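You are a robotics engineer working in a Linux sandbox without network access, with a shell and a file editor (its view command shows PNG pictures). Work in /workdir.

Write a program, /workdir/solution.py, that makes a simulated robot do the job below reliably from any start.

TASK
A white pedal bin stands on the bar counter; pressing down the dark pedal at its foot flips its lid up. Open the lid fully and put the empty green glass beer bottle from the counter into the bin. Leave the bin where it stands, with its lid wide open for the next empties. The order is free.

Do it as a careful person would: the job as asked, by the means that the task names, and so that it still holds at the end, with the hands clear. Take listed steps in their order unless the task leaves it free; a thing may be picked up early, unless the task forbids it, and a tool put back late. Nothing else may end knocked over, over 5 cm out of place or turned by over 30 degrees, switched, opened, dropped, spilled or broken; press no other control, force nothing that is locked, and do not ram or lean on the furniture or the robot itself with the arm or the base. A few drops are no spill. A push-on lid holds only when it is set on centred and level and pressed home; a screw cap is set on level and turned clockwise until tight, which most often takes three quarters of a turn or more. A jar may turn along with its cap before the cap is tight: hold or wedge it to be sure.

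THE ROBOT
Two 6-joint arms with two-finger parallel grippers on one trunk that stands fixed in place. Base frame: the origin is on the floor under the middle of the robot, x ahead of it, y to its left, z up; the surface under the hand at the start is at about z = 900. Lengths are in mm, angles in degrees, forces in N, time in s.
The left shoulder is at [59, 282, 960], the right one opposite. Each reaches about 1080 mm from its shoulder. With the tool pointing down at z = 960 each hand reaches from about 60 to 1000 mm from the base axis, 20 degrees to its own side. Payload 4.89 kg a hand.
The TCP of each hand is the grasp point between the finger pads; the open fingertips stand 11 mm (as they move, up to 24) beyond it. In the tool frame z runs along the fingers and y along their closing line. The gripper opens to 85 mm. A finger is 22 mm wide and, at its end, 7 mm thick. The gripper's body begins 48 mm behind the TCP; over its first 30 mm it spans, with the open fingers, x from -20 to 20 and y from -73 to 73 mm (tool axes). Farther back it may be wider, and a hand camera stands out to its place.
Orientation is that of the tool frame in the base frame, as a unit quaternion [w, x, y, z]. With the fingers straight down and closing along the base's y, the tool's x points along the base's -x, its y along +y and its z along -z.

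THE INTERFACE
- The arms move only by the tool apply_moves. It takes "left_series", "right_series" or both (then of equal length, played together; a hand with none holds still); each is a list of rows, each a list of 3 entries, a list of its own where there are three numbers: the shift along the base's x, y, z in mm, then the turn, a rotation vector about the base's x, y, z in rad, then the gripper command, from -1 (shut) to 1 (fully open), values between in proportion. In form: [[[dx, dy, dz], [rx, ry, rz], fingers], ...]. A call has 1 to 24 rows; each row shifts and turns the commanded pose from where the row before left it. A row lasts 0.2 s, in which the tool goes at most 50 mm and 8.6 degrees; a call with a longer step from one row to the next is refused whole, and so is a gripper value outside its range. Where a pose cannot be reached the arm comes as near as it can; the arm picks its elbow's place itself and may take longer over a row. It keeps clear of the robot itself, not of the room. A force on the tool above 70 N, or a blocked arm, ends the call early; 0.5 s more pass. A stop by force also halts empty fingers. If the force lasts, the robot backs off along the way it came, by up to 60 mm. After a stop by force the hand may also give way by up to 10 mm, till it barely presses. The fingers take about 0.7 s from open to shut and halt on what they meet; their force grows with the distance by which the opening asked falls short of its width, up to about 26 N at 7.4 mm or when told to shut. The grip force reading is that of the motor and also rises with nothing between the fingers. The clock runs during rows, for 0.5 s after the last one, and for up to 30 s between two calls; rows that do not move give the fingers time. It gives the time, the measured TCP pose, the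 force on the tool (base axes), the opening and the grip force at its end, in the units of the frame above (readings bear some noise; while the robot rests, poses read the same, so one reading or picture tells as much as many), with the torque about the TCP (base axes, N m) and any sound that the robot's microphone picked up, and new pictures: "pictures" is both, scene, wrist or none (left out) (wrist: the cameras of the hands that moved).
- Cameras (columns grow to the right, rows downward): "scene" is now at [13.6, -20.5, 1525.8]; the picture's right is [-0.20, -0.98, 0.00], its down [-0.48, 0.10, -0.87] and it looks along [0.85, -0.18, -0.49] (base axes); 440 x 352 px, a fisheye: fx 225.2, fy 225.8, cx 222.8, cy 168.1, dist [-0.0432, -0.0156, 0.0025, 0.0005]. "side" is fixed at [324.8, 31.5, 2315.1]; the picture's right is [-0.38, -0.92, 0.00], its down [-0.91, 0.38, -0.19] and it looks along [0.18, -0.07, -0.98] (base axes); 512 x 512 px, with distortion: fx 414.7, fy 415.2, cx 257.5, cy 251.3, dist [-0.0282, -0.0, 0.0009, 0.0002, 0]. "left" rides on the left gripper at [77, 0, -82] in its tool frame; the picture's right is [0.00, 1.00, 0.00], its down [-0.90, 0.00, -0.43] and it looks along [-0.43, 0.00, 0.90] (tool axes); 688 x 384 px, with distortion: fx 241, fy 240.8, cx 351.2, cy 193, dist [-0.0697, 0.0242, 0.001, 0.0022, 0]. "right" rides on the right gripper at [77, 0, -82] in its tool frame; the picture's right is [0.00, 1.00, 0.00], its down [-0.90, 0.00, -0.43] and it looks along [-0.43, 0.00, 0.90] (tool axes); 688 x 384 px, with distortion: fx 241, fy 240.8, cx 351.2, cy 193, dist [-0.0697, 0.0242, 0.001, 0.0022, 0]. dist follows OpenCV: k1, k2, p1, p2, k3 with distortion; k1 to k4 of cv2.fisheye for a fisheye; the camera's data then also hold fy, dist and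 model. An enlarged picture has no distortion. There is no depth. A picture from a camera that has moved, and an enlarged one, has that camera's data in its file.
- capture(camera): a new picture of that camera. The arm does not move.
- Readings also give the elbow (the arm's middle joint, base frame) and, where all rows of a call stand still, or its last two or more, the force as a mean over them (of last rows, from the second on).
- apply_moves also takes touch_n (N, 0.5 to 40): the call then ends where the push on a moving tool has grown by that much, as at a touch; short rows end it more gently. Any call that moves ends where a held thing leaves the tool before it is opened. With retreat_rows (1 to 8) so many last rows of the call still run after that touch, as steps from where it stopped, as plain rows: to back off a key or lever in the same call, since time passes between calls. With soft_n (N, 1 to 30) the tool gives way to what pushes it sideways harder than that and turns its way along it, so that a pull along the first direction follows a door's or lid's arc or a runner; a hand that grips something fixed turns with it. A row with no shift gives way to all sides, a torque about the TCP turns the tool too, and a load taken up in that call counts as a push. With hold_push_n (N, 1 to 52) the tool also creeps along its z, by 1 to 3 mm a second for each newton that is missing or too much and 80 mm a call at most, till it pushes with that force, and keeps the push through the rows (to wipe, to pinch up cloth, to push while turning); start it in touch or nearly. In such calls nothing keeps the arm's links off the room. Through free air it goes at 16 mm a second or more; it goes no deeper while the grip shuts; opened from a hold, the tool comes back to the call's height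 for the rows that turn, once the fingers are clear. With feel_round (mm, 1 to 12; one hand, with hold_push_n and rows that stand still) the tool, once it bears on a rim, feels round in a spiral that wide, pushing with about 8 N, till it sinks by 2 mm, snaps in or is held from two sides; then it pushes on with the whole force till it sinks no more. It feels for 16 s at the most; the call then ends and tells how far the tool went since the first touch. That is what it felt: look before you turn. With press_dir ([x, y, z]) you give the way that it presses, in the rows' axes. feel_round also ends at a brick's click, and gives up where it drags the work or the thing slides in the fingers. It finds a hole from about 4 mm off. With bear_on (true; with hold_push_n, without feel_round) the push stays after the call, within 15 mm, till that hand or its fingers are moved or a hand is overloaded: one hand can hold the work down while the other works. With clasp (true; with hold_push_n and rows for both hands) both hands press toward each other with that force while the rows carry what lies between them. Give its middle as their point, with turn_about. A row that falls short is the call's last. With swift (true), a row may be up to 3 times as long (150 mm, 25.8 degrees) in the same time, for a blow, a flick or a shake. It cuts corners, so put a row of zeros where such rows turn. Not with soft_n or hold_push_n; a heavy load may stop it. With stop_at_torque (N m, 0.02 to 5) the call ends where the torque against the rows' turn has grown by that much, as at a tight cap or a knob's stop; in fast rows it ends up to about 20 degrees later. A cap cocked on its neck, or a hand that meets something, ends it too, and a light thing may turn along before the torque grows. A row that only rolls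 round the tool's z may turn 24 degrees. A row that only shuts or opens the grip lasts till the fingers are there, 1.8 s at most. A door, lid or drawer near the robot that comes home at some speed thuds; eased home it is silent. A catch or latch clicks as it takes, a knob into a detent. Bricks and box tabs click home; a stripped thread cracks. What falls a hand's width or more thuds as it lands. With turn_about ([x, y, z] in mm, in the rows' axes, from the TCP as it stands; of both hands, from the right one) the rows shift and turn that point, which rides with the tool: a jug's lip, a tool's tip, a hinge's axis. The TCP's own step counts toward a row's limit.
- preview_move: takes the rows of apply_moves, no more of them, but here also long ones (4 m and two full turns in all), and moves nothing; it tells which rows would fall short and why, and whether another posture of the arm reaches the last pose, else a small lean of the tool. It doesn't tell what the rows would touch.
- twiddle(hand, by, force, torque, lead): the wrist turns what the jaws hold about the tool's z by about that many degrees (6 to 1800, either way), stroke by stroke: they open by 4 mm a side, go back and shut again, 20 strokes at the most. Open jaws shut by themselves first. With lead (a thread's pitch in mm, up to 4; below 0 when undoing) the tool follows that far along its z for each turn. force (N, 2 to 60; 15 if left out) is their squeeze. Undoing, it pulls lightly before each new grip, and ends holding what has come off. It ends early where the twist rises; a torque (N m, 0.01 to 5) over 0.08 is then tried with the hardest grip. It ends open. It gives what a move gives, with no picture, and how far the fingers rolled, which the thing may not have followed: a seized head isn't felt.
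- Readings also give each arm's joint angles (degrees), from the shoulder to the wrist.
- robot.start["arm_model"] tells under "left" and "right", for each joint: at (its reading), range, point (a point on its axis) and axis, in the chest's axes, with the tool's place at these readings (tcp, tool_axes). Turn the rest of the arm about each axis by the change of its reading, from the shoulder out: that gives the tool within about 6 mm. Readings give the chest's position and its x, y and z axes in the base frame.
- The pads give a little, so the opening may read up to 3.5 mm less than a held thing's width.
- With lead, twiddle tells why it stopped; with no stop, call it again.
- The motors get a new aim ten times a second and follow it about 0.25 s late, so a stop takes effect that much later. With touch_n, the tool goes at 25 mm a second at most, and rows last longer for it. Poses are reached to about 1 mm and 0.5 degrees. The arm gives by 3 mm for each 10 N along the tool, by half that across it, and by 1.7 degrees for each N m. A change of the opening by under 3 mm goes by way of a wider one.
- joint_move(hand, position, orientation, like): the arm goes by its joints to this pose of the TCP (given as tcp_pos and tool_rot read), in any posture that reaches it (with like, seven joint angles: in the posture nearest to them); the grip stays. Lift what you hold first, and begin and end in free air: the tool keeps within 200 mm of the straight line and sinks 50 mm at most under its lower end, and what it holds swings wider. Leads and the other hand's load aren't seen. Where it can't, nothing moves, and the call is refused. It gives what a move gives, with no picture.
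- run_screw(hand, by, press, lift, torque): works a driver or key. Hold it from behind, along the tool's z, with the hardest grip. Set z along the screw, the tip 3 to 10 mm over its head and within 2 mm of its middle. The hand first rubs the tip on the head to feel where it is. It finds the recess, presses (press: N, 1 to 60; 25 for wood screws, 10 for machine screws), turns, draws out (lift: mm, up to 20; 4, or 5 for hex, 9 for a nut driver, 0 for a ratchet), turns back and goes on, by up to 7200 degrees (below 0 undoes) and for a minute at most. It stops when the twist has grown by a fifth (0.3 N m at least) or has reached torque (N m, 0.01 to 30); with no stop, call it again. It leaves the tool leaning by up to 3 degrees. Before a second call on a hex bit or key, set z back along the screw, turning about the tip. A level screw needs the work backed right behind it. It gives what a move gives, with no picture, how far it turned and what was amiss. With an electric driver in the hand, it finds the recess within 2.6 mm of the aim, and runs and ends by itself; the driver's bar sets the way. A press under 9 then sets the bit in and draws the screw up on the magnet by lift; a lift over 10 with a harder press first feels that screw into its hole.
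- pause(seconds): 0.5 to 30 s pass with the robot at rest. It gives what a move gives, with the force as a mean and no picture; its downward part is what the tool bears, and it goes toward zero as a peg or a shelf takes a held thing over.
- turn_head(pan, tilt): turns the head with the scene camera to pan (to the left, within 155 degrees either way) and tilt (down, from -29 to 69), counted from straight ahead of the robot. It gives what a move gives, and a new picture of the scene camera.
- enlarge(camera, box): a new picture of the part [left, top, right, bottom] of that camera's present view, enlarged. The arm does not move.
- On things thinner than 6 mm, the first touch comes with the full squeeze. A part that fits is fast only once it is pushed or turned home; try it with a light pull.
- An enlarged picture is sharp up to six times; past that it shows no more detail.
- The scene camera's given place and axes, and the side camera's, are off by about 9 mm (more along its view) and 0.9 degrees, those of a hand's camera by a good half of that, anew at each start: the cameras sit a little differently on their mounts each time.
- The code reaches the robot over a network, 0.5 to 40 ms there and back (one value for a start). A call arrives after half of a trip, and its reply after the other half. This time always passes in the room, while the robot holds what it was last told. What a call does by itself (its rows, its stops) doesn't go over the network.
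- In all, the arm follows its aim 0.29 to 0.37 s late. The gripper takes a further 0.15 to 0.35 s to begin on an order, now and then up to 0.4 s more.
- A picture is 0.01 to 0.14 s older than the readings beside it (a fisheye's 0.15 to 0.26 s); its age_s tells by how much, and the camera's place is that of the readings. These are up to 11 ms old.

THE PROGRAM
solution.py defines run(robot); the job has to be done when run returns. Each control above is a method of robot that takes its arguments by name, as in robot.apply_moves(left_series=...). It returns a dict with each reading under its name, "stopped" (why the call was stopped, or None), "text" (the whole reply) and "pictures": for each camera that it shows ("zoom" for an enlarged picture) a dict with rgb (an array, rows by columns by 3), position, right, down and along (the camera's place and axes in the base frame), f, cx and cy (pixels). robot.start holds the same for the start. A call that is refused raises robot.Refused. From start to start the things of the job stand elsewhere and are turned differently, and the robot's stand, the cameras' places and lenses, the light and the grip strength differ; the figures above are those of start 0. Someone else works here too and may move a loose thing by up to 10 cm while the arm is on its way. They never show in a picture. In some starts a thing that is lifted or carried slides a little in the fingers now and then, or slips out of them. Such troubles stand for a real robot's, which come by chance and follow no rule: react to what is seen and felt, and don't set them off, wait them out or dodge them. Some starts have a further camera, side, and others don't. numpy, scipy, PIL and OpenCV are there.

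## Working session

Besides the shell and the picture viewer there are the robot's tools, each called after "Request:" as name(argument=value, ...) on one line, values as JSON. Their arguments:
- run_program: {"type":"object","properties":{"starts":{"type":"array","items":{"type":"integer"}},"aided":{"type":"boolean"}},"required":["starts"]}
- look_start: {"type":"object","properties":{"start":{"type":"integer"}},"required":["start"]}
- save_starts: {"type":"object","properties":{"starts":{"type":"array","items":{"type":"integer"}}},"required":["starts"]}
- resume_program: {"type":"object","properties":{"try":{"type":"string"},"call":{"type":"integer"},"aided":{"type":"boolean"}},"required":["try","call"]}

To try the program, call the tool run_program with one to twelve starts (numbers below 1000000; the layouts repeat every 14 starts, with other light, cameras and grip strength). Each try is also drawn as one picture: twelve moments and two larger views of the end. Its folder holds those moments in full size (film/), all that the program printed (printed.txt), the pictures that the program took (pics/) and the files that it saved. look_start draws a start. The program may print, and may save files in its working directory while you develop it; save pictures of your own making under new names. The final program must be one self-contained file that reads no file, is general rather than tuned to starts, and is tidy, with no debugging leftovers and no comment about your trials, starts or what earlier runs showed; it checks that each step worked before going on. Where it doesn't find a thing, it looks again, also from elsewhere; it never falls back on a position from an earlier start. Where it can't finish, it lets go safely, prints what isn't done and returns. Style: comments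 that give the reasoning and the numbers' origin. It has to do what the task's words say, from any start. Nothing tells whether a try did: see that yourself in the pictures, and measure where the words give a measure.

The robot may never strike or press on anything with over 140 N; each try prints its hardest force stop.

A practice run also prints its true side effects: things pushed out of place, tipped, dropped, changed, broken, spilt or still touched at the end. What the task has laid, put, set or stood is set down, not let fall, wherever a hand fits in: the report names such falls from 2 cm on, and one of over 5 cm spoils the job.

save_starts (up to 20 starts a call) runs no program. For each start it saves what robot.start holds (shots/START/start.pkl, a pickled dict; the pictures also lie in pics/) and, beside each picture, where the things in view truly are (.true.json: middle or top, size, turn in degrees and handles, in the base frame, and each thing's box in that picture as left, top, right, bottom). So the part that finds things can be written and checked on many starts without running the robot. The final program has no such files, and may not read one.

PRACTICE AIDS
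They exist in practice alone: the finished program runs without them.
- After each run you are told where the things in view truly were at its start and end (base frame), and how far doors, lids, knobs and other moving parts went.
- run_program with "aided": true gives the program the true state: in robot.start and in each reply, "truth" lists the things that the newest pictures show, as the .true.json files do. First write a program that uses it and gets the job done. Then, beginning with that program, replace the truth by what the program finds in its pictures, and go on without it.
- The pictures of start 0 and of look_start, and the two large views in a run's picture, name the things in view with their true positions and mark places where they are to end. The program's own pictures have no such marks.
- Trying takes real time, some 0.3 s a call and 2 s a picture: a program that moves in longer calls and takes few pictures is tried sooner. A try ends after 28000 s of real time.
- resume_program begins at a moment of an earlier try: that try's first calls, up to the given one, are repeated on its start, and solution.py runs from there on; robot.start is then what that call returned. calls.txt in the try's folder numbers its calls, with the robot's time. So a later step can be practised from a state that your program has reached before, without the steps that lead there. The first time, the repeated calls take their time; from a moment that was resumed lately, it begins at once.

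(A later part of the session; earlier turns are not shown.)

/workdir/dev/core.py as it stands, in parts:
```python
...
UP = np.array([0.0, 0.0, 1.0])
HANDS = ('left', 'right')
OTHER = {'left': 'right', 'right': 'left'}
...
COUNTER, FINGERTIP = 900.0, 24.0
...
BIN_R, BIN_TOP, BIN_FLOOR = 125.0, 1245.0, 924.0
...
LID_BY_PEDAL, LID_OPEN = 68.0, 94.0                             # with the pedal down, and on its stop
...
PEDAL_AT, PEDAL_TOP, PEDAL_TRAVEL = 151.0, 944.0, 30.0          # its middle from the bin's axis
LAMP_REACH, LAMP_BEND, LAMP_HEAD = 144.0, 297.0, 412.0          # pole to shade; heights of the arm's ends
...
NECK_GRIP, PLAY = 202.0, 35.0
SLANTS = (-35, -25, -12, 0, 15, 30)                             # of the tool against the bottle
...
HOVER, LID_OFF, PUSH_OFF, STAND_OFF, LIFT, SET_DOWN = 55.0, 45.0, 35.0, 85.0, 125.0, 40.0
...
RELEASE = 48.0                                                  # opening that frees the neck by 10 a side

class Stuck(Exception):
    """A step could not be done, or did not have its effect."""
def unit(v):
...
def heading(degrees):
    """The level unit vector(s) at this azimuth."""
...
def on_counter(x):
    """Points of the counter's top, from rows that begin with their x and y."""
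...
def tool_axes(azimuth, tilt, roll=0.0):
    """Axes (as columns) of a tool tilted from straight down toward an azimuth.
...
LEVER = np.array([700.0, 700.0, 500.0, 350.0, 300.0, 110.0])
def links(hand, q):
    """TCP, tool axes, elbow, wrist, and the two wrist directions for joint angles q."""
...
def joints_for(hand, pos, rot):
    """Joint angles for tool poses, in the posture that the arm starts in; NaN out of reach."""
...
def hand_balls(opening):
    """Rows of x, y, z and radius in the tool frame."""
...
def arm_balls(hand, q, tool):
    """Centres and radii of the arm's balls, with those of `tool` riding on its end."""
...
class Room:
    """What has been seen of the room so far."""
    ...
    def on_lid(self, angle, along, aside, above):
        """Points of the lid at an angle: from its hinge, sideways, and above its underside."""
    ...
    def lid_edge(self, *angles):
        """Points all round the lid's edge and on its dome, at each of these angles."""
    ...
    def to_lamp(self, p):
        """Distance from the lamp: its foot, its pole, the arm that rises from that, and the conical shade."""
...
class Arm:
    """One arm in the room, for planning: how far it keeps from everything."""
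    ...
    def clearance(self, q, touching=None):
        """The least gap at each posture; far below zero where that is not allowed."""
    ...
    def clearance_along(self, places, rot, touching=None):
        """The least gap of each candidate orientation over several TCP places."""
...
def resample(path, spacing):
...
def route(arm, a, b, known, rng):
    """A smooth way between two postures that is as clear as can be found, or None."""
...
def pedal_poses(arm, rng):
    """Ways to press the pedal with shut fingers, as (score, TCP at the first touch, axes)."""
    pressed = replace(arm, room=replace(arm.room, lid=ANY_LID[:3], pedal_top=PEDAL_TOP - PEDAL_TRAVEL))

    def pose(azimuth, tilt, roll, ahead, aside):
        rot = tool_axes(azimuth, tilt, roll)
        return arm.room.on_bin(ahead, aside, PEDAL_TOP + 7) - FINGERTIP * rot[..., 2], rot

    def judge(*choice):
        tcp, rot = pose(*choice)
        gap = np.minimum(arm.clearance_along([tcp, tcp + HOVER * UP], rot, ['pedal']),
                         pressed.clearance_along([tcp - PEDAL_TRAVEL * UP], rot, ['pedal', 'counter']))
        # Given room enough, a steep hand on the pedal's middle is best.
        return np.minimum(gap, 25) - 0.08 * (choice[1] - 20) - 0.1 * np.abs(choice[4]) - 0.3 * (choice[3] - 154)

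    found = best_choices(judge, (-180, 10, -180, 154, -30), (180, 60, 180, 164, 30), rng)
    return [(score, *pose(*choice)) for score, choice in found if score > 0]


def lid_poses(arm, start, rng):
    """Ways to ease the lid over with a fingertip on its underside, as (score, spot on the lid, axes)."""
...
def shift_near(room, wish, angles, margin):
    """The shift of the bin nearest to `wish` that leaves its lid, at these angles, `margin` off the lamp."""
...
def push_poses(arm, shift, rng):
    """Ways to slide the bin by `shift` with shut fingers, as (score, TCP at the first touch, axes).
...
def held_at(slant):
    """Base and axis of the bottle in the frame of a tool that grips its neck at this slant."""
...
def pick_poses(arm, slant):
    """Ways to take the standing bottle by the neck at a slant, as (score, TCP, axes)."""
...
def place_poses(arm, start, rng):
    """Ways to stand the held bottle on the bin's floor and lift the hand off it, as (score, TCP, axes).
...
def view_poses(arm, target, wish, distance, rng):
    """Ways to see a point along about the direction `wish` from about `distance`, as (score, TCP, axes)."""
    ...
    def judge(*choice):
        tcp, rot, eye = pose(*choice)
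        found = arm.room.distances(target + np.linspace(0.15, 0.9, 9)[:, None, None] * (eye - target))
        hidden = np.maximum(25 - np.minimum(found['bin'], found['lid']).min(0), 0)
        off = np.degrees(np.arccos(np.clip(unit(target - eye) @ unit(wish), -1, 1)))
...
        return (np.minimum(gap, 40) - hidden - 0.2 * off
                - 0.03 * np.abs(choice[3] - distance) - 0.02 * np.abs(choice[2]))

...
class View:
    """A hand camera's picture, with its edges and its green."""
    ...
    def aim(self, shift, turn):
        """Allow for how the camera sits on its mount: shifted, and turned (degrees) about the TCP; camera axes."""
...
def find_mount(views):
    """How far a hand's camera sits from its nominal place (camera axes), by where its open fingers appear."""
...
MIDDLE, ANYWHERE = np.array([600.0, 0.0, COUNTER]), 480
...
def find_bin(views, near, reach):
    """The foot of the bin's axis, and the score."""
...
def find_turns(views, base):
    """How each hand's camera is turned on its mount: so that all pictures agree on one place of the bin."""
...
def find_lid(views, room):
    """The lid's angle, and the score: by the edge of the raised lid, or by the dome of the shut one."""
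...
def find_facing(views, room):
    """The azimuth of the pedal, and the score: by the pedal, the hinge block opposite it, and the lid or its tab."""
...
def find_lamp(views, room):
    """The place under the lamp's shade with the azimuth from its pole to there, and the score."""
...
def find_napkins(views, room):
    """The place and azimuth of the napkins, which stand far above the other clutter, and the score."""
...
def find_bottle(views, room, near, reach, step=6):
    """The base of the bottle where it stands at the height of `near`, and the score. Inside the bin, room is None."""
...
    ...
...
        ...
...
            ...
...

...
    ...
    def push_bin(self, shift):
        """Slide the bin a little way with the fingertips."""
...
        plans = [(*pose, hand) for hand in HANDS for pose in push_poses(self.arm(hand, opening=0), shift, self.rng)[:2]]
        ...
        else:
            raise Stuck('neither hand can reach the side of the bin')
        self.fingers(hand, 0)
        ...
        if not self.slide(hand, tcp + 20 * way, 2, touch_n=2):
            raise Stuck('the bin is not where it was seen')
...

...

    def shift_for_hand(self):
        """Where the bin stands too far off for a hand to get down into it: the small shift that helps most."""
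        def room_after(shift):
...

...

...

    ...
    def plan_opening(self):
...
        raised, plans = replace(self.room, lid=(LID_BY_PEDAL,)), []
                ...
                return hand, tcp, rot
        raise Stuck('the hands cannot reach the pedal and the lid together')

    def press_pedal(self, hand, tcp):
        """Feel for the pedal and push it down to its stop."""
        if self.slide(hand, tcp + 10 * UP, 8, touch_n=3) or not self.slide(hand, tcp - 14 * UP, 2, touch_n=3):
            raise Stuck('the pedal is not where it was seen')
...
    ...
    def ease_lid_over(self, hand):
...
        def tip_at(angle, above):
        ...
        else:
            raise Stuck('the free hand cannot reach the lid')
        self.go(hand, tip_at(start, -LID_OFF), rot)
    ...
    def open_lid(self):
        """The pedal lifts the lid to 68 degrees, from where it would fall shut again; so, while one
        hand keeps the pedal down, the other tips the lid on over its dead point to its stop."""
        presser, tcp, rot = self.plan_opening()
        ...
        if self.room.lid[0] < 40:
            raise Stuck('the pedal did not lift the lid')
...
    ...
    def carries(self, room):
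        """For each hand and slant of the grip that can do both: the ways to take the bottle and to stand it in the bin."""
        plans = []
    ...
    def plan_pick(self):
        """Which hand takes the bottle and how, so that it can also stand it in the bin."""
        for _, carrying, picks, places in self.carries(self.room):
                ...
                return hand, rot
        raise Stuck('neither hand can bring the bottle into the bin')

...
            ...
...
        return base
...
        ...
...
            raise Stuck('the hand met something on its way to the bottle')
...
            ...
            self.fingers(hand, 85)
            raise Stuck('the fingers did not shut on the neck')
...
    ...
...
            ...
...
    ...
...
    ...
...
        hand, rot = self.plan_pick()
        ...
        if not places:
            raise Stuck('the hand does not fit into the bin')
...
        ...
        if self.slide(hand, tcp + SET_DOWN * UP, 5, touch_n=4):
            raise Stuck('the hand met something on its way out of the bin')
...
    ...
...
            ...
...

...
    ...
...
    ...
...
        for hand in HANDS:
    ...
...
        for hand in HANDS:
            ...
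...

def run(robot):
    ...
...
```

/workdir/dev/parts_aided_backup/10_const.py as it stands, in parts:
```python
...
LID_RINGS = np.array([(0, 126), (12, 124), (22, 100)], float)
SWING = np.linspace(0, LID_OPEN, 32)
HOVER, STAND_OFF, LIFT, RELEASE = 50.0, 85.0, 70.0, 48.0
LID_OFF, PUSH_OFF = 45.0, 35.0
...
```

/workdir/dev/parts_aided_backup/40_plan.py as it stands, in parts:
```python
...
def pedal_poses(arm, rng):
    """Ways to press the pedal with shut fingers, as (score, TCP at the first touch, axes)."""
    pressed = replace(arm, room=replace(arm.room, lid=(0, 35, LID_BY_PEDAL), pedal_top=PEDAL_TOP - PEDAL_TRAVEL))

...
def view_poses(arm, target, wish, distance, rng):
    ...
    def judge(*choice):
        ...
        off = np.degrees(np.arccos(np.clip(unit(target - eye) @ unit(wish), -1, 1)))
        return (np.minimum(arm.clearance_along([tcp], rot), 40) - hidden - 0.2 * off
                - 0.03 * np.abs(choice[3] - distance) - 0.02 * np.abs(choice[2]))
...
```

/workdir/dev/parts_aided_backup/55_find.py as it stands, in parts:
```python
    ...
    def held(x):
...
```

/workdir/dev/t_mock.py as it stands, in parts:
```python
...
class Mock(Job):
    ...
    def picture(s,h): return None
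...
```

```bash
cd /workdir/dev; cat > parts/60_body.py <<'E'


# ---------------------------------------------------------------- moving

class Body:
    """The robot's controls in terms of tool poses, and its latest readings."""

    def __init__(self, robot):
        self.robot, self.now = robot, robot.start
        self.room, self.rng = Room(), np.random.default_rng(0)
        self.opening = dict.fromkeys(HANDS, 85.0)   # as commanded
        self.held = dict.fromkeys(HANDS)            # the bottle's base and axis in the tool frame
        self.known = {hand: [] for hand in HANDS}   # postures of the routes found so far
        self.trail = {hand: [] for hand in HANDS}   # the poses that each hand has come through
        self.moved_last = HANDS[0]

    def call(self, control, **args):
        try:
            reply = getattr(self.robot, control)(**args)
        except self.robot.Refused as refusal:
            raise Stuck(f'the robot refused a call: {refusal}') from refusal
        if 'left_tcp_pos' in reply:
            self.now = reply
        return reply

    def pose(self, hand):
        w, x, y, z = self.now[hand + '_tool_rot']
        return np.array(self.now[hand + '_tcp_pos'], float), Rotation.from_quat([x, y, z, w]).as_matrix()

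    def joints(self, hand):
        return np.radians(np.delete(self.now[hand + '_joint angles'], 2))

    def width(self, hand):
        return self.now[hand + '_grip_width']

    def lift_on(self, hand):
        """The upward force on the tool, as a mean over a second."""
        return self.call('pause', seconds=1.0)[hand + '_mean force'][2]

    def arm(self, hand, **changes):
        """This arm for the planner, with the other one standing where it is."""
        other = OTHER[hand]
        balls = arm_balls(other, self.joints(other), hand_balls(self.width(other)))
        return replace(Arm(hand, self.room, balls, self.width(hand), self.held[hand]), **changes)

    def plan(self, arm, start, goal):
        return route(arm, start, goal, self.known[arm.hand], self.rng)

    def fingers(self, hand, opening):
        """Open or shut the fingers; six rows cover their delay and their 0.7 s of travel."""
        if opening != self.opening[hand]:
            self.opening[hand] = opening
            self.call('apply_moves', **{hand + '_series': [[[0, 0, 0], [0, 0, 0], opening / 42.5 - 1]] * 6})

    def trace(self, hand, pos, rot, pace, touch_n=None):
        """Follow tool poses at `pace` mm a row; tells whether a touch of `touch_n` ended that early."""
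        self.moved_last = hand
        pos, rot = (np.concatenate([[now], way]) for now, way in zip(self.pose(hand), (pos, rot)))
        # A row's limits are 50 mm and 8.6 degrees, which makes a radian worth 330 mm.
        turns = Rotation.from_matrix(rot[1:] @ np.swapaxes(rot[:-1], 1, 2)).magnitude()
        s = np.r_[0, np.cumsum(np.maximum(np.linalg.norm(np.diff(pos, axis=0), axis=1), 330 * turns) + 1e-6)]
        slerp = Slerp(s, Rotation.from_matrix(rot))
        cuts = np.linspace(0, s[-1], int(s[-1] / pace / 22) + 2)
        options = {'touch_n': touch_n} if touch_n else {}
        for a, b in zip(cuts, cuts[1:]):
            # Each call of at most 24 rows starts and ends softly, so that the bottle is not jerked.
            steps = np.r_[0.3, 0.7, np.ones(max(int((b - a) / pace) - 1, 0)), 0.7, 0.3]
            at = np.minimum(a + (b - a) * np.cumsum(steps) / steps.sum(), s[-1])
            here, axes = self.pose(hand)
            p = np.vstack([here, np.stack([np.interp(at, s, c) for c in pos.T], -1)])
            r = Rotation.concatenate([Rotation.from_matrix(axes), slerp(at)])
            rows = [[shift.tolist(), turn.tolist(), self.opening[hand] / 42.5 - 1]
                    for shift, turn in zip(np.diff(p, axis=0), (r[1:] * r[:-1].inv()).as_rotvec())]
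            stopped = self.call('apply_moves', **{hand + '_series': rows}, **options)['stopped']
            here, axes = self.pose(hand)
            off = np.linalg.norm(p - here, axis=1) + 330 * (r * Rotation.from_matrix(axes.T)).magnitude()
            self.trail[hand] += zip(p[:np.argmin(off)], r.as_matrix())
            if self.held[hand] is not None and self.width(hand) < 15:
                self.held[hand] = None
                raise Stuck('the bottle has slipped out of the fingers')
            if stopped and touch_n and 'as much as was asked' in stopped:
                return True
            # Under the pedal's load the arm gives by up to 10 mm.
            if stopped or np.linalg.norm(here - p[-1]) > 15:
                raise Stuck(f'the {hand} hand did not get through ({stopped})')
        return False

    def slide(self, hand, goal, pace, touch_n=None):
        """Go straight to a place without turning; tells whether the tool touched something."""
        return self.trace(hand, [goal], [self.pose(hand)[1]], pace, touch_n)

    def shift(self, hand, by, pace, touch_n=None):
        return self.slide(hand, self.pose(hand)[0] + by, pace, touch_n)

    def go(self, hand, pos, rot):
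        """Reach a tool pose around all that is known, feeling the way wherever it is narrow."""
        arm, start, goal = self.arm(hand), self.joints(hand), joints_for(hand, pos, rot)
        if np.linalg.norm((goal - start) * LEVER) < 15:
            return
        path = self.plan(arm, start, goal)
        if path is None:
            raise Stuck(f'there is no clear way for the {hand} hand')
        path = resample(path, 6)
        narrow = np.convolve(arm.clearance(path) < 20, np.ones(11))[5:len(path) + 5] > 0
        cuts = np.r_[0, np.flatnonzero(np.diff(narrow)) + 1, len(path)]
        for a, b in zip(cuts, cuts[1:]):
            way = links(hand, path[max(a - 1, 0):b])[:2]
            # The bin slides at 7 N, so 4 N stops the hand before it shoves it.
            pace, touch_n = (8, 4) if narrow[a] else (40 if arm.held is None else 25, None)
            if len(way[0]) > 1 and self.trace(hand, *way, pace, touch_n):
                raise Stuck(f'the {hand} hand met something on its way')

    def back_off(self, hand):
        """Go back the way that the hand came: by two fingers' widths, and on until it is clear of everything."""
        trail, arm, here, way = self.trail[hand], self.arm(hand), self.pose(hand)[0], []
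        while trail:
            way.append(trail.pop())
            if np.linalg.norm(way[-1][0] - here) > 40 and arm.clearance_along([way[-1][0]], way[-1][1][None])[0] > 8:
                break
        if way:
            kept = len(trail)
            self.trace(hand, *zip(*way), 6, touch_n=25)
            del trail[kept:]
E
cat > parts/65_eyes.py <<'E'


# ---------------------------------------------------------------- looking

# Where the hands look from: the TCP, and the tool's azimuth, tilt and roll. These places are over the
# lamp's height and all round the counter's middle. Each hand's last one is also where it waits, out of
# the other's way and of the lid's swing.
LOOKOUTS = {'left': [((665, 200, 1405), (-80, 42, 70)), ((520, 270, 1400), (-70, 22, 70)),
                     ((410, 310, 1455), (-72, 14, -100))],
            'right': [((330, -130, 1450), (-29, 20, 45)), ((530, -400, 1410), (120, 10, -10)),
                      ((325, -295, 1480), (89, 13, 0))]}
# For a closer search: the near, right, left and far parts of the counter.
SEARCH_SPOTS = [(320, -100), (550, -400), (400, 250), (780, -330)]
# Chance edges give a contour a score of up to about 0.2 over a round of pictures and 0.4 in a single
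# one; where a thing really is, it gets about twice that. A thing found this far off has been moved.
SEEN, SEEN_ONCE, MOVED = 0.3, 0.45, 10.0


class Eyes(Body):
    """Keeps the room up to date from the hands' cameras."""

    def __init__(self, robot):
        super().__init__(robot)
        self.mount = dict.fromkeys(HANDS, (np.zeros(3), np.zeros(3)))

    def view(self, hand):
        return View(self.call('capture', camera=hand)['pictures'][hand], hand).aim(*self.mount[hand])

    def retire(self, hand):
        """Go to this hand's waiting place."""
        pos, angles = LOOKOUTS[hand][-1]
        self.go(hand, np.array(pos, float), tool_axes(*angles))
        self.trail[hand].clear()

    def look_round(self, hands=HANDS, scatter=0.0):
        """Pictures from those of the hands' lookouts that are clear, or from places scattered about them."""
        views = []
        for hand in hands:
            for pos, angles in LOOKOUTS[hand][:-1]:
                pos = pos + scatter * self.rng.uniform((-1, -1, 0), 1)
                rot = tool_axes(*angles + scatter * self.rng.uniform(-0.2, 0.2, 3))
                if self.arm(hand).clearance_along([pos], rot[None])[0] > 12:
                    self.go(hand, pos, rot)
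                    views.append(self.view(hand))
            self.retire(hand)
            views.append(self.view(hand))
        return views

    def look_at(self, target, wish, distance):
        """Pictures of a point, by whichever hand gets the best sight of it: one, or none."""
        poses = [(*pose, hand) for hand in HANDS for pose in view_poses(self.arm(hand), target, wish, distance, self.rng)[:1]]
        if not poses:
            return []
        _, tcp, rot, hand = max(poses, key=lambda pose: pose[0])
        self.go(hand, tcp, rot)
        view = self.view(hand)
        self.retire(hand)
        return [view]

    def calibrate(self, views):
        """Find how the cameras really sit: their places by the fingers, their turns by the bin."""
        shifts = {hand: find_mount([view for view in views if view.hand == hand]) for hand in HANDS}
        base, score = find_bin([view.aim(shifts[view.hand], np.zeros(3)) for view in views], MIDDLE, ANYWHERE)
        if score < SEEN:
            raise Stuck('the bin is not in sight')
        turns = find_turns(views, base)
        self.mount = {hand: (shifts[hand], turns[hand]) for hand in HANDS}
        for view in views:
            view.aim(*self.mount[view.hand])

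    def survey(self, scatter):
        """Look round and find the bin, its lid and its tall neighbours; gives the pictures."""
        views = self.look_round(scatter=scatter)
        if self.room.bin is None:
            self.calibrate(views)
        base, score = find_bin(views, MIDDLE, ANYWHERE)
        if score < SEEN:
            raise Stuck('the bin is not in sight')
        room = replace(self.room, bin=base)
        # The pedal may be hidden behind the bin, and then only the lid and its hinge show.
        room.facing, score = find_facing(views, room)
        if score < SEEN / 2:
            raise Stuck('the pedal is not in sight')
        # The lamp is screwed down; the napkins are loose.
        if room.lamp is None:
            lamp, score = find_lamp(views, room)
            room.lamp = lamp if score > SEEN else None
        napkins, score = find_napkins(views, room)
        room.napkins = napkins if score > SEEN else room.napkins
        angle, score = find_lid(views, room)
        room.lid = (angle,) if score > 0.7 * SEEN else ANY_LID
        self.room = room
        if room.lid == ANY_LID:
            raise Stuck('the lid cannot be made out')
        return views

    def locate_bottle(self, views):
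        """Whether the bottle stands on the counter; in doubt, the hands look closer and then elsewhere."""
        for k, spot in enumerate([None, None, *SEARCH_SPOTS, ()]):
            self.room.bottle, score = find_bottle(views, self.room, MIDDLE, ANYWHERE)
            if score > SEEN:
                return True
            if spot != ():
                target = (self.room.bottle if spot is None else on_counter(spot)) + 120 * UP
                views = views + self.look_at(target, heading(90 * k - 45) - 1.3 * UP, 400)
        self.room.bottle = None
        return False

    def locate_binned_bottle(self, views):
        """Whether the bottle stands on the floor of the bin."""
        floor = self.room.bin + (BIN_FLOOR - COUNTER) * UP
        base, score = find_bottle(views, None, floor, 88, 4) if views else (None, 0)
        if score > SEEN_ONCE - 0.05:
            self.room.bottle = base
        return score > SEEN_ONCE - 0.05

    def check_places(self):
        """Before a contact: make sure that nobody has moved the bin or the bottle by the 10 cm that they may."""
        room, views = self.room, [self.view(hand) for hand in HANDS]
        base, score = find_bin(views, room.bin, 110)
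        if score > SEEN_ONCE and np.linalg.norm(base - room.bin) > MOVED:
            room.bin = base
            raise Stuck('the bin has been moved')
        if room.bottle is not None and room.bottle[2] < BIN_FLOOR - 10:
            base, score = find_bottle(views, room, room.bottle, 110)
            if score > SEEN_ONCE and np.linalg.norm(base - room.bottle) > MOVED:
                room.bottle = base
                raise Stuck('the bottle has been moved')

    def see_raised_lid(self, hand):
        """The lid's angle while the pedal is down, as this hand sees it."""
        angle, score = find_lid([self.view(hand)], self.room)
        if score < SEEN_ONCE:
            angle, score = find_lid(self.look_round([hand]), self.room)
        if score < 0.7 * SEEN:
            raise Stuck('the lid cannot be made out')
        # One picture tells the angle only to about 4 degrees.
        return LID_BY_PEDAL if abs(angle - LID_BY_PEDAL) < 5 else angle
E
cat > parts/70_job.py <<'E'


# ---------------------------------------------------------------- the job

class Job(Eyes):
    def __init__(self, robot):
        super().__init__(robot)
        self.binned = False              # the bottle has been seen in the bin
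        self.bin_moved = np.zeros(3)     # by the robot's own pushes
        self.taken_at = None             # the pose in which the hand gripped the bottle
        self.presses = self.regrips = self.returns = 0

    # ------------------------------------------------------------ the bin

    def push_bin(self, shift):
        """Slide the bin a little way with the fingertips."""
        if np.linalg.norm(self.bin_moved + shift) > MOST_SHIFT:
            raise Stuck('the bin would have to leave its place')
        plans = [(*pose, hand) for hand in HANDS for pose in push_poses(self.arm(hand, opening=0), shift, self.rng)[:2]]
        way = unit(shift)
        for _, tcp, rot, hand in sorted(plans, key=lambda plan: -plan[0]):
            goal = joints_for(hand, tcp - PUSH_OFF * way, rot)
            if self.plan(self.arm(hand, opening=0), self.joints(hand), goal) is not None:
                break
        else:
            raise Stuck('neither hand can reach the side of the bin')
        self.fingers(hand, 0)
        self.go(hand, tcp - PUSH_OFF * way, rot)
        self.check_places()
        if not self.slide(hand, tcp + 20 * way, 2, touch_n=2):
            raise Stuck('the bin is not where it was seen')
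        # It slides with about 10 N, under which the arm gives by 2 mm; twice that force means it is blocked.
        start = self.pose(hand)[0]
        self.shift(hand, shift + 2 * way, 2, touch_n=18)
        moved = (self.pose(hand)[0] - start) * [1, 1, 0]
        self.room.bin, self.bin_moved = self.room.bin + moved, self.bin_moved + moved
        if self.binned:
            self.room.bottle = self.room.bottle + moved
        self.slide(hand, tcp - PUSH_OFF * way, 8)
        self.retire(hand)
        self.fingers(hand, 85)

    def shift_for_lid(self):
        """Where the lamp's shade hangs in the way of the lid: the least shift of the bin that frees it."""
        # Lid and shade are known to about 2 mm; each time that the lid did not come up, more room is asked.
        margin = 2 + 4 * self.presses
        if self.room.to_lamp(self.room.lid_edge(*SWING)).min() < margin:
            return shift_near(self.room, np.zeros(3), SWING, margin + 4)
        return None

    def shift_for_hand(self):
        """Where the bin stands too far off for a hand to get down into it: the small shift that helps most."""
        def room_after(shift):
            return max((plan[0] for plan in self.carries(replace(self.room, bin=self.room.bin + shift))), default=0)

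        now = room_after(0)
        if now > 9:
            return None
        shifts = [shift_near(self.room, 28 * heading(a), self.room.lid, 5) for a in range(90, 271, 30)]
        gains = [(room_after(shift), shift) for shift in shifts if np.linalg.norm(self.bin_moved + shift) < MOST_SHIFT]
        after, shift = max(gains, key=lambda gain: gain[0], default=(0, None))
        return shift if after > now + 2 else None

    def shift_home(self):
        """The shift that puts the bin back, as far as the lamp leaves room for its open lid."""
        if self.returns < 2 and np.linalg.norm(self.bin_moved) > 6:
            shift = shift_near(self.room, -self.bin_moved, [LID_OPEN], 5)
            if np.linalg.norm(self.bin_moved) - np.linalg.norm(self.bin_moved + shift) > 4:
                return shift
        return None

    # ------------------------------------------------------------ the lid

    def plan_opening(self):
        """Which hand presses the pedal and how, so that the other one can reach the lid meanwhile."""
        raised, plans = replace(self.room, lid=(LID_BY_PEDAL,)), []
        for hand in HANDS:
            for score, tcp, rot in pedal_poses(self.arm(hand, opening=0), self.rng)[:3]:
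                pressing = arm_balls(hand, joints_for(hand, tcp - PEDAL_TRAVEL * UP, rot), hand_balls(0))
                pusher = self.arm(OTHER[hand], room=raised, opening=0, other=pressing)
                plans += [(score + 2 * min(score, lid_score), pusher, hand, tcp, rot, spot, lid_rot)
                          for lid_score, spot, lid_rot in lid_poses(pusher, LID_BY_PEDAL, self.rng)[:2]]
        for _, pusher, hand, tcp, rot, spot, lid_rot in sorted(plans, key=lambda plan: -plan[0])[:5]:
            ready = raised.on_lid(LID_BY_PEDAL, *spot, -LID_OFF) - FINGERTIP * lid_rot[:, 2]
            if self.plan(pusher, self.joints(pusher.hand), joints_for(pusher.hand, ready, lid_rot)) is not None:
                return hand, tcp, rot
        raise Stuck('the hands cannot reach the pedal and the lid together')

    def press_pedal(self, hand, tcp):
        """Feel for the pedal and push it down to its stop."""
        if self.slide(hand, tcp + 10 * UP, 8, touch_n=3) or not self.slide(hand, tcp - 14 * UP, 2, touch_n=3):
            raise Stuck('the pedal is not where it was seen')
        self.room.lid, self.room.pedal_top = ANY_LID[:3], PEDAL_TOP - PEDAL_TRAVEL
        self.presses += 1
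        self.shift(hand, -(PEDAL_TRAVEL - 4) * UP, 2, touch_n=30)
        # Near the end of its travel the pedal takes 7 N; twice that means it is on its stop.
        for _ in range(8):
            if self.lift_on(hand) > 14:
                break
            self.shift(hand, -2 * UP, 1)

    def ease_lid_over(self, hand):
        """Follow the lid's arc with a fingertip, from where the pedal leaves it to its stop."""
        def tip_at(angle, above):
            return self.room.on_lid(angle, *spot, above) - FINGERTIP * rot[:, 2]

        arm, start = self.arm(hand), self.room.lid[0]
        for _, spot, rot in lid_poses(arm, start, self.rng):
            if self.plan(arm, self.joints(hand), joints_for(hand, tip_at(start, -LID_OFF), rot)) is not None:
                break
        else:
            raise Stuck('the free hand cannot reach the lid')
        self.go(hand, tip_at(start, -LID_OFF), rot)
        arc = np.vstack([tip_at(start, -LID_OFF), tip_at(np.linspace(start, LID_OPEN + 9, 12), -6)])
        # The lid yields to about 1 N until it is on its stop.
        self.trace(hand, arc, [rot] * len(arc), 3, touch_n=3)
        reached = LID_OPEN + 9 - np.degrees(np.linalg.norm(self.pose(hand)[0] - arc[-1]) / spot[0])
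        back = np.vstack([tip_at(np.linspace(min(reached, LID_OPEN), start, 6), -12), arc[0]])
        self.trace(hand, back, [rot] * len(back), 12)
        self.room.lid = (start, LID_OPEN)

    def open_lid(self):
        """The pedal lifts the lid to 68 degrees, from where it would fall shut again; so, while one
        hand keeps the pedal down, the other tips the lid on over its dead point to its stop."""
        presser, tcp, rot = self.plan_opening()
        pusher = OTHER[presser]
        self.fingers(presser, 0)
        self.go(presser, tcp + HOVER * UP, rot)
        self.check_places()
        self.press_pedal(presser, tcp)
        self.room.lid = (self.see_raised_lid(pusher),)
        # A pedal that lands on something flat lifts the lid less, but still far enough for a finger.
        if self.room.lid[0] < 40:
            raise Stuck('the pedal did not lift the lid')
        self.fingers(pusher, 0)
        self.ease_lid_over(pusher)
        self.retire(pusher)
        self.slide(presser, tcp + HOVER * UP, 5)
        self.room.lid, self.room.pedal_top = (0, LID_OPEN), PEDAL_TOP
        self.retire(presser)
        for hand in HANDS:
            self.fingers(hand, 85)

    # ------------------------------------------------------------ the bottle

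    def carries(self, room):
        """For each hand and slant of the grip that can do both: the ways to take the bottle and to stand it in the bin."""
        plans = []
        for hand in HANDS:
            for slant in SLANTS:
                picks = pick_poses(self.arm(hand, room=room, opening=85), slant)
                carrying = self.arm(hand, room=replace(room, bottle=None), opening=30, held=held_at(slant))
                places = picks and place_poses(carrying, self.joints(hand), self.rng)
                if places:
                    plans.append((min(picks[0][0], places[0][0]) - 0.05 * abs(slant), carrying, picks, places))
        return sorted(plans, key=lambda plan: -plan[0])

    def plan_pick(self):
        """Which hand takes the bottle and how, so that it can also stand it in the bin."""
        for _, carrying, picks, places in self.carries(self.room):
            hand, (_, goal, goal_rot) = carrying.hand, places[0]
            goal = joints_for(hand, goal + SET_DOWN * UP, goal_rot)
            # Of the roomy ways to take it, that one is best which has the least turning to do.
            roomy = [(tcp, rot) for score, tcp, rot in picks if score >= min(picks[0][0], 35)]
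            tcp, rot = min(roomy, key=lambda pose: np.abs((joints_for(hand, *pose) - goal) * LEVER).sum())
            if self.plan(carrying, joints_for(hand, tcp + LIFT * UP, rot), goal) is not None:
                return hand, rot
        raise Stuck('neither hand can bring the bottle into the bin')

    def confirm_bottle(self, hand, least):
        """The place of the bottle as the hand sees it from close by, provided that it is still there."""
        views = [self.view(hand)]
        base, score = find_bottle(views, self.room, self.room.bottle, 9, 3)
        if score < least or np.linalg.norm(base - self.room.bottle) > MOVED:
            self.room.bottle = find_bottle(views, self.room, self.room.bottle, 110, 4)[0]
            raise Stuck('the bottle is not where it was seen')
        return base

    def take_bottle(self, hand, rot):
        """Grip the bottle by the neck and lift it; tells whether it has kept its place in the fingers."""
        self.go(hand, self.room.bottle + NECK_GRIP * UP - STAND_OFF * rot[:, 2], rot)
        self.room.bottle = self.confirm_bottle(hand, SEEN_ONCE)
        if self.slide(hand, self.room.bottle + NECK_GRIP * UP, 8, touch_n=3):
            raise Stuck('the hand met something on its way to the bottle')
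        # Between the fingers, part of it is out of the picture.
        self.confirm_bottle(hand, SEEN_ONCE / 2)
        self.fingers(hand, 0)
        gripped = self.width(hand)
        if not 24 < gripped < 33:       # the neck is 28 across
            self.fingers(hand, 85)
            raise Stuck('the fingers did not shut on the neck')
        self.taken_at = tcp, rot = self.pose(hand)
        self.held[hand], self.room.bottle = (-NECK_GRIP * rot[2], rot[2]), None
        self.shift(hand, LIFT * UP, 8)
        # The neck tapers, so the fingers close by about 1 mm for each 10 that it slides down.
        return self.width(hand) > gripped - 0.9

    def set_down(self, hand, tcp, opening):
        """Lower the bottle until its weight is off the hand, and let go. `tcp` is where that is if it has not slid."""
        hanging = self.lift_on(hand)
        self.slide(hand, tcp - 10 * UP, 2, touch_n=2.5)
        # After a touch the hand gives way, and the bottle, which weighs 2.1 N, may hang again.
        while self.lift_on(hand) < hanging + 1.3:
            if self.pose(hand)[0][2] < tcp[2] - 9:
                raise Stuck('nothing bears the bottle where it was to stand')
            self.shift(hand, -UP, 1)
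        if self.pose(hand)[0][2] > tcp[2] + PLAY + 3:
            raise Stuck('the bottle has caught on something')
        self.room.bottle = tcp + self.pose(hand)[1] @ self.held[hand][0]
        self.held[hand] = None
        self.fingers(hand, opening)

    def stand_again(self, hand):
        """Put the bottle back where it was taken."""
        tcp, rot = self.taken_at
        self.go(hand, tcp + LIFT * UP, rot)
        self.slide(hand, tcp + SET_DOWN * UP, 8, touch_n=2.5)
        self.set_down(hand, tcp, 85)
        self.shift(hand, -STAND_OFF * rot[:, 2], 8, touch_n=4)

    def bin_bottle(self):
        """Take the bottle and stand it on the floor of the bin."""
        hand, rot = self.plan_pick()
        # A bottle that has slid while it was lifted has little hold left: it is put down and gripped anew.
        while not self.take_bottle(hand, rot) and self.regrips < 3:
            self.regrips += 1
            self.stand_again(hand)
        base, score = find_bin([self.view(OTHER[hand])], self.room.bin, 110)
        if score > SEEN_ONCE and np.linalg.norm(base - self.room.bin) > MOVED:
            self.room.bin = base
            raise Stuck('the bin has been moved')
        places = place_poses(self.arm(hand), self.joints(hand), self.rng)
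        if not places:
            raise Stuck('the hand does not fit into the bin')
        _, tcp, rot = places[0]
        self.go(hand, tcp + SET_DOWN * UP, rot)
        self.set_down(hand, tcp, RELEASE)
        if self.slide(hand, tcp + SET_DOWN * UP, 5, touch_n=4):
            raise Stuck('the hand met something on its way out of the bin')
        self.binned = self.locate_binned_bottle([self.view(hand)])
        self.retire(hand)
        self.fingers(hand, 85)

    # ------------------------------------------------------------ the whole

    def lid_is_open(self):
        """The pictures tell the lid's angle to 2 or 3 degrees."""
        return min(self.room.lid) > LID_OPEN - 5

    def find_the_bottle(self, views):
        """Where it was last put into the bin, it is looked for there first."""
        def in_bin():
            return self.lid_is_open() and self.locate_binned_bottle(self.look_at(self.room.bin + 228 * UP, -UP, 280))

        was_put = self.room.bottle is not None and self.room.bottle[2] > BIN_FLOOR - 10
        if was_put and in_bin():
            self.binned = True
        elif not self.locate_bottle(views):
            self.binned = not was_put and in_bin()
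            if not self.binned:
                raise Stuck('the bottle is not in sight')

    def next_step(self, scatter):
        """Look, and do the next thing that is left to do; tells whether there was nothing."""
        views = self.survey(scatter)
        if not self.binned:
            self.find_the_bottle(views)
        if not self.lid_is_open():
            shift, step = self.shift_for_lid(), self.open_lid
        elif not self.binned:
            shift, step = self.shift_for_hand(), self.bin_bottle
        else:
            shift, step = self.shift_home(), None
            self.returns += 1
        if shift is not None:
            self.push_bin(shift)
        elif step is not None:
            step()
        return shift is None and step is None

    def recover(self):
        """Bring both hands, empty and open, back to their waiting places."""
        if self.room.pedal_top < PEDAL_TOP:
            self.room.lid, self.room.pedal_top = ANY_LID, PEDAL_TOP
        for hand in (self.moved_last, OTHER[self.moved_last]):
            self.back_off(hand)
            if self.held[hand] is not None:
                self.stand_again(hand)
            self.retire(hand)
            self.fingers(hand, 85)

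    def let_go(self):
        """As a last resort, lower a bottle that is still held onto whatever is under it."""
        for hand in HANDS:
            if self.held[hand] is not None:
                self.shift(hand, -(self.pose(hand)[0][2] - COUNTER - NECK_GRIP + 10) * UP, 4, touch_n=2.5)
                self.held[hand] = None
                self.fingers(hand, RELEASE)
                self.shift(hand, SET_DOWN * UP, 5, touch_n=4)

    def work(self):
        """Go from step to step; after a setback, get clear and look again from slightly different places."""
        for hand in HANDS:
            self.shift(hand, 150 * UP, 30)      # the hands start lower than the lid and the lamp
        setbacks, clear = 0, True
        for _ in range(24):
            try:
                if not clear:
                    self.recover()
                clear = True
                if setbacks > 7 or self.next_step(min(15 * setbacks, 45)):
                    return
            except Stuck as trouble:
                print(f'Setback: {trouble}.')
                setbacks, clear = setbacks + 1, False

    def left_undone(self):
        return [what for what, done in (('the lid is not fully open', self.lid_is_open()),
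                                        ('the bottle is not in the bin', self.binned),
                                        ('the hands are not clear', not any(self.trail.values()))) if not done]


def run(robot):
    job = Job(robot)
    try:
        job.work()
        job.let_go()
    except Stuck as trouble:
        print(f'Setback: {trouble}.')
    undone = job.left_undone()
    print('Not done: ' + '; '.join(undone) + '.' if undone else 'The bottle is in the bin, and the lid is open.')
    if np.linalg.norm(job.bin_moved) > 6:
        print(f'The bin stays {np.linalg.norm(job.bin_moved):.0f} mm from where it stood, to leave its lid room.')
E
python3 - <<'E'
s=open('/workdir/dev/parts/10_const.py').read()
s=s.replace("SWING = np.linspace(0, LID_OPEN, 32)\n","SWING, ANY_LID = np.linspace(0, LID_OPEN, 32), (0, 35, LID_BY_PEDAL, LID_OPEN)\n")
s=s.replace("RELEASE = 48.0 ","MOST_SHIFT = 45.0                                               # of the bin: within the 5 cm of its place\nRELEASE = 48.0 ")
open('/workdir/dev/parts/10_const.py','w').write(s)
s=open('/workdir/dev/parts/40_plan.py').read()
s=s.replace("lid=(0, 35, LID_BY_PEDAL)","lid=ANY_LID[:3]")
s=s.replace('''        return (np.minimum(arm.clearance_along([tcp], rot), 40) - hidden''','''        # The hand stays above a bottle that may stand anywhere.
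        gap = np.minimum(arm.clearance_along([tcp], rot), tcp[..., 2] - FINGERTIP - COUNTER - 260)
        return (np.minimum(gap, 40) - hidden''')
open('/workdir/dev/parts/40_plan.py','w').write(s)
E
cat > dbg.py <<'E'


# ---- development only: logs beside the real program (the truth is only printed, never used)
import sys, pickle, time
_Job, _run = Job, run
np.set_printoptions(suppress=True, precision=1)
def _logged(fn):
    def wrapped(*a, **k):
        r = fn(*a, **k)
        print('   ', fn.__name__, len(a[0]), r[0], round(float(r[1]), 2)); return r
    return wrapped
for _n in ('find_bin', 'find_lid', 'find_facing', 'find_lamp', 'find_napkins', 'find_bottle'):
    globals()[_n] = _logged(globals()[_n])
class Job(_Job):
    th = {}; log = []
    def call(self, control, **args):
        reply = super().call(control, **args)
        self.th.update({t['name']: t for t in reply.get('truth', [])})
        if reply.get('heard'): print('  heard', reply['heard'], self.now['time_s'])
        for h in HANDS:
            if self.held[h] is not None and control != 'capture': print('      w', self.width(h), self.pose(h)[0].round(), self.now.get(h + '_mean force', [0, 0, ''])[2])
        return reply
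    def view(self, hand):
        v = super().view(hand)
        self.log.append(dict(hand=hand, t=self.now['time_s'], pose=self.pose(hand), width=self.width(hand), truth=dict(self.th), held=self.held[hand], mount=self.mount[hand], room=replace(self.room), why=sys._getframe(1).f_code.co_name + '/' + sys._getframe(2).f_code.co_name))
        pickle.dump([dict(e, room=vars(e['room'])) for e in self.log], open('log.pkl', 'wb'))
        return v
def _step(name):
    fn = getattr(_Job, name)
    def wrapped(self, *a, **k):
        print(name, *[np.round(x) if isinstance(x, np.ndarray) and x.ndim == 1 else x for x in a if not (isinstance(x, np.ndarray) and x.ndim > 1)], 't', self.now['time_s'])
        r = fn(self, *a, **k)
        if name in ('press_pedal', 'take_bottle'): print('  ->', r, self.width(a[0]), (self.pose(a[0])[0] - a[1]).round() if name == 'press_pedal' else '')
        return r
    setattr(Job, name, wrapped)
for _n in ('survey', 'push_bin', 'open_lid', 'press_pedal', 'ease_lid_over', 'take_bottle', 'set_down', 'stand_again', 'recover', 'look_at'): _step(_n)
def run(robot):
    _run(robot); print('cpu', round(time.process_time()))
E
cat > build.sh <<'E'
#!/bin/bash
cd /workdir/dev
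cat parts/[1-7]*.py > core.py
cat core.py $1 > ../solution.py
python3 -c "import ast;ast.parse(open('/workdir/solution.py').read())"
E
./build.sh dbg.py; wc ../solution.py; python3 -c "import core"
```

```text
 1532 10412 78944 ../solution.py
```

Request:
run_program(starts=[27,28])

```text
start 27: the program ran to its end; ended at 278 s after 102 calls; force stops 0; side effects: none; picture: runs/024_start27/film.png
truly, at the start (base frame, mm): pedal bin lid middle [756.0, -50.0, 1263.0], turned to -0.0 degrees (shut 0.0, open 94.0); empty beer bottle middle [479.0, -365.0, 1014.0], turned 117.0 degrees; pedal bin middle [757.0, -50.0, 1072.0], turned -90.0 degrees; paper cup middle [577.0, 402.0, 933.0], turned -90.0 degrees; order pad middle [447.0, 277.0, 904.0], turned -110.0 degrees; marker pen middle [584.0, 216.0, 909.0], turned 5.0 degrees; paper napkins middle [693.0, 150.0, 966.0], turned -70.0 degrees; cream bowl middle [674.0, 326.0, 928.0], turned -90.0 degrees; yellow token tin lid middle [472.0, 529.0, 969.0], turned to -0.0 degrees (shut 0.0, open 95.0); sticky notes middle [540.0, 114.0, 905.0], turned -80.0 degrees; olive money case lid middle [633.0, 521.0, 979.0], turned to -0.0 degrees (shut 0.0, open 95.0); bar lamp switch middle [690.0, -371.0, 919.0], turned to 10.0 degrees (shut -10.0, open 10.0); pedal middle [607.0, -50.0, 939.0], turned to -0.0 degrees (shut 0.0, open 6.0); napkin holder middle [693.0, 150.0, 947.0], turned -70.0 degrees; yellow token tin middle [473.0, 529.0, 930.0], turned -86.0 degrees; olive money case middle [634.0, 521.0, 935.0], turned -86.0 degrees
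truly, at the end (base frame, mm): pedal bin lid middle [905.0, -50.0, 1374.0], turned to 94.0 degrees (shut 0.0, open 94.0); empty beer bottle middle [741.0, -96.0, 1038.0], turned 108.0 degrees; pedal bin middle [757.0, -50.0, 1072.0], turned -90.0 degrees
truly, parts that move: pedal bin lid turns from 0 (shut) to 94 (open) degrees: -0 at the start, -0 to 94 on the way, 94 at the end; yellow token tin lid turns from 0 (shut) to 95 (open) degrees: -0 at the start, -0 to -0 on the way, -0 at the end; olive money case lid turns from 0 (shut) to 95 (open) degrees: -0 at the start, -0 to -0 on the way, -0 at the end; bar lamp switch turns from -10 (shut) to 10 (open) degrees: 10 at the start, 10 to 10 on the way, 10 at the end; pedal turns from 0 (shut) to 6 (open) degrees: -0 at the start, -0 to 6.5 on the way, -0 at the end
survey 0 t 4.5
    find_bin 6 [757.4 -51.2 900. ] 0.68
    find_bin 6 [757.9 -51.4 900. ] 0.74
    find_facing 6 -180.29383154142644 0.53
    find_lamp 6 (array([ 686.1, -230.4,  900. ]), np.float64(104.22259701807663)) 0.48
    find_napkins 6 (array([693.6, 149.3, 900. ]), np.float64(-70.47726432123945)) 0.58
    find_lid 6 0.0 0.84
    find_bottle 6 [ 478.5 -364.5  900. ] 0.55
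open_lid t 35.7
    find_bin 2 [757.4 -50.4 900. ] 0.58
    find_bottle 2 [ 549.8 -362.9  900. ] 0.19
press_pedal right [590. -50. 973.] t 54.9
  heard click 64.4
  -> None 0.3 [  0.   0. -33.]
    find_lid 1 70.14225325316905 0.56
ease_lid_over left t 84.5
survey 0 t 126.6
    find_bin 6 [758.3 -51.1 900. ] 0.8
    find_facing 6 -180.34068098556503 0.43
    find_napkins 6 (array([693.7, 149.8, 900. ]), np.float64(-70.18927072209776)) 0.57
    find_lid 6 93.91323325993751 0.52
    find_bottle 6 [ 478.5 -364.5  900. ] 0.56
take_bottle left t 161.7
    find_bottle 1 [ 479.6 -365.   900. ] 0.73
    find_bottle 1 [ 479.9 -362.   900. ] 0.55
      w 27.8 [ 478. -366. 1227.] 
  -> True 27.8 
    find_bin 1 [759.4 -51.6 900. ] 0.32
      w 26.8 [ 490. -344. 1279.] 
      w 26.8 [ 532. -210. 1436.] 
      w 26.1 [ 556. -127. 1514.] 
      w 26.1 [ 638.  -84. 1476.] 
      w 25.5 [ 700.  -83. 1369.] 
      w 25.5 [ 744.  -91. 1218.] 
      w 25.5 [ 748. -102. 1166.] 
set_down left [ 748. -102. 1126.] 48.0 t 221.4
      w 25.5 [ 748. -102. 1166.] -2.05
      w 25.5 [ 748. -103. 1142.] 
      w 25.5 [ 748. -103. 1142.] -0.07
    find_bottle 1 [742.2 -91.6 924. ] 0.5
survey 0 t 243.1
    find_bin 6 [758.1 -51.2 900. ] 0.79
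    find_facing 6 -180.3550250382525 0.53
    find_napkins 6 (array([693.6, 149.5, 900. ]), np.float64(-70.28499860822842)) 0.58
    find_lid 6 94.00462071147649 0.51
The bottle is in the bin, and the lid is open.
cpu 34

start 28: the program ran to its end; ended at 424 s after 145 calls; force stops 0; side effects: none; picture: runs/024_start28/film.png
truly, at the start (base frame, mm): pedal bin lid middle [729.0, -83.0, 1263.0], turned to -0.0 degrees (shut 0.0, open 94.0); empty beer bottle middle [267.0, 10.0, 1014.0], turned -16.0 degrees; pedal bin middle [728.0, -83.0, 1072.0], turned 96.0 degrees; paper cup middle [543.0, 402.0, 933.0], turned -90.0 degrees; paper napkins middle [659.0, 150.0, 966.0], turned -70.0 degrees; marker pen middle [550.0, 216.0, 909.0], turned 5.0 degrees; cream bowl middle [640.0, 326.0, 928.0], turned -90.0 degrees; order pad middle [413.0, 277.0, 904.0], turned -110.0 degrees; bar lamp switch middle [640.0, -371.0, 919.0], turned to 10.0 degrees (shut -10.0, open 10.0); olive money case lid middle [599.0, 521.0, 979.0], turned to -0.0 degrees (shut 0.0, open 95.0); sticky notes middle [505.0, 114.0, 905.0], turned -80.0 degrees; yellow token tin lid middle [438.0, 529.0, 969.0], turned to -0.0 degrees (shut 0.0, open 95.0); napkin holder middle [659.0, 150.0, 947.0], turned -70.0 degrees; olive money case middle [600.0, 521.0, 935.0], turned -86.0 degrees; yellow token tin middle [439.0, 529.0, 930.0], turned -86.0 degrees
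truly, at the end (base frame, mm): pedal bin lid middle [581.0, -98.0, 1374.0], turned to 94.0 degrees (shut 0.0, open 94.0); empty beer bottle middle [727.0, -71.0, 1038.0], turned -78.0 degrees; pedal bin middle [728.0, -83.0, 1072.0], turned 96.0 degrees
truly, parts that move: pedal bin lid turns from 0 (shut) to 94 (open) degrees: -0 at the start, -0 to 94 on the way, 94 at the end; bar lamp switch turns from -10 (shut) to 10 (open) degrees: 10 at the start, 10 to 10 on the way, 10 at the end; olive money case lid turns from 0 (shut) to 95 (open) degrees: -0 at the start, -0 to -0 on the way, -0 at the end; yellow token tin lid turns from 0 (shut) to 95 (open) degrees: -0 at the start, -0 to -0 on the way, -0 at the end; pedal turns from 0 (shut) to 6 (open) degrees: -0 at the start, -0 to 6.5 on the way, -0 at the end
survey 0 t 4.7
    find_bin 6 [732.1 -83.4 900. ] 0.63
    find_bin 6 [728.7 -84.2 900. ] 0.81
    find_facing 6 5.463306296770979 0.42
    find_lamp 6 (array([ 636. , -230.9,  900. ]), np.float64(104.24229739249927)) 0.51
    find_napkins 6 (array([659.9, 149.6, 900. ]), np.float64(-69.79319965682002)) 0.61
    find_lid 6 0.0 0.87
    find_bottle 6 [268.2  10.9 900. ] 0.44
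open_lid t 36.5
    find_bin 2 [728.7 -85.6 900. ] 0.63
    find_bottle 2 [268.5   9.1 900. ] 0.54
press_pedal left [892. -41. 967.] t 57.2
  heard click 66.7
  -> None 0.0 [ -0.   0. -32.]
    find_lid 1 71.38867895469113 0.32
    find_lid 3 71.26501138783479 0.34
ease_lid_over right t 110.3
survey 0 t 166.3
    find_bin 6 [729.  -84.1 900. ] 0.8
    find_facing 6 5.998524206520747 0.22
    find_napkins 6 (array([659.5, 149.6, 900. ]), np.float64(-69.8440228549808)) 0.59
    find_lid 6 96.97086657419871 0.26
    find_bottle 6 [269.   11.2 900. ] 0.46
take_bottle right t 202.2
    find_bottle 1 [267.2   9.4 900. ] 0.73
    find_bottle 1 [266.7  11.1 900. ] 0.59
      w 0.4 [ 267.   10. 1183.] 
Setback: the bottle has slipped out of the fingers.
recover t 236.5
survey 15 t 246.0
    find_bin 6 [728.7 -84.4 900. ] 0.82
    find_facing 6 5.839947212972082 0.28
    find_napkins 6 (array([659.5, 149.9, 900. ]), np.float64(-69.88925364018681)) 0.61
    find_lid 6 93.80396839237412 0.34
    find_bottle 6 [268.6  10.1 900. ] 0.49
take_bottle right t 282.0
    find_bottle 1 [265.8  10.1 900. ] 0.75
    find_bottle 1 [267.6  11.1 900. ] 0.57
      w 27.4 [ 265.   10. 1228.] 
  -> True 27.4 
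    find_bin 1 [730.1 -87.1 900. ] 0.87
      w 27.4 [ 279.   14. 1263.] 
      w 27.4 [ 432.  -60. 1395.] 
      w 27.4 [ 574. -260. 1553.] 
      w 26.6 [ 661. -187. 1523.] 
      w 26.6 [ 716. -140. 1422.] 
      w 26.4 [ 749. -123. 1287.] 
      w 26.4 [ 729.  -64. 1166.] 
set_down right [ 730.  -63. 1126.] 48.0 t 354.1
      w 26.4 [ 729.  -64. 1167.] -2.02
      w 26.4 [ 730.  -64. 1141.] 
      w 26.4 [ 729.  -64. 1135.] 
      w 26.4 [ 728.  -64. 1135.] -1.85
      w 26.4 [ 728.  -64. 1135.] 
      w 26.4 [ 728.  -64. 1135.] 0.0
    find_bottle 1 [725.6 -70.5 924. ] 0.75
survey 15 t 387.8
    find_bin 6 [729.3 -83.9 900. ] 0.82
    find_facing 6 6.334609483962043 0.28
    find_napkins 6 (array([659.7, 150.1, 900. ]), np.float64(-70.12546969317752)) 0.6
    find_lid 6 93.8215082400788 0.33
The bottle is in the bin, and the lid is open.
cpu 63
```

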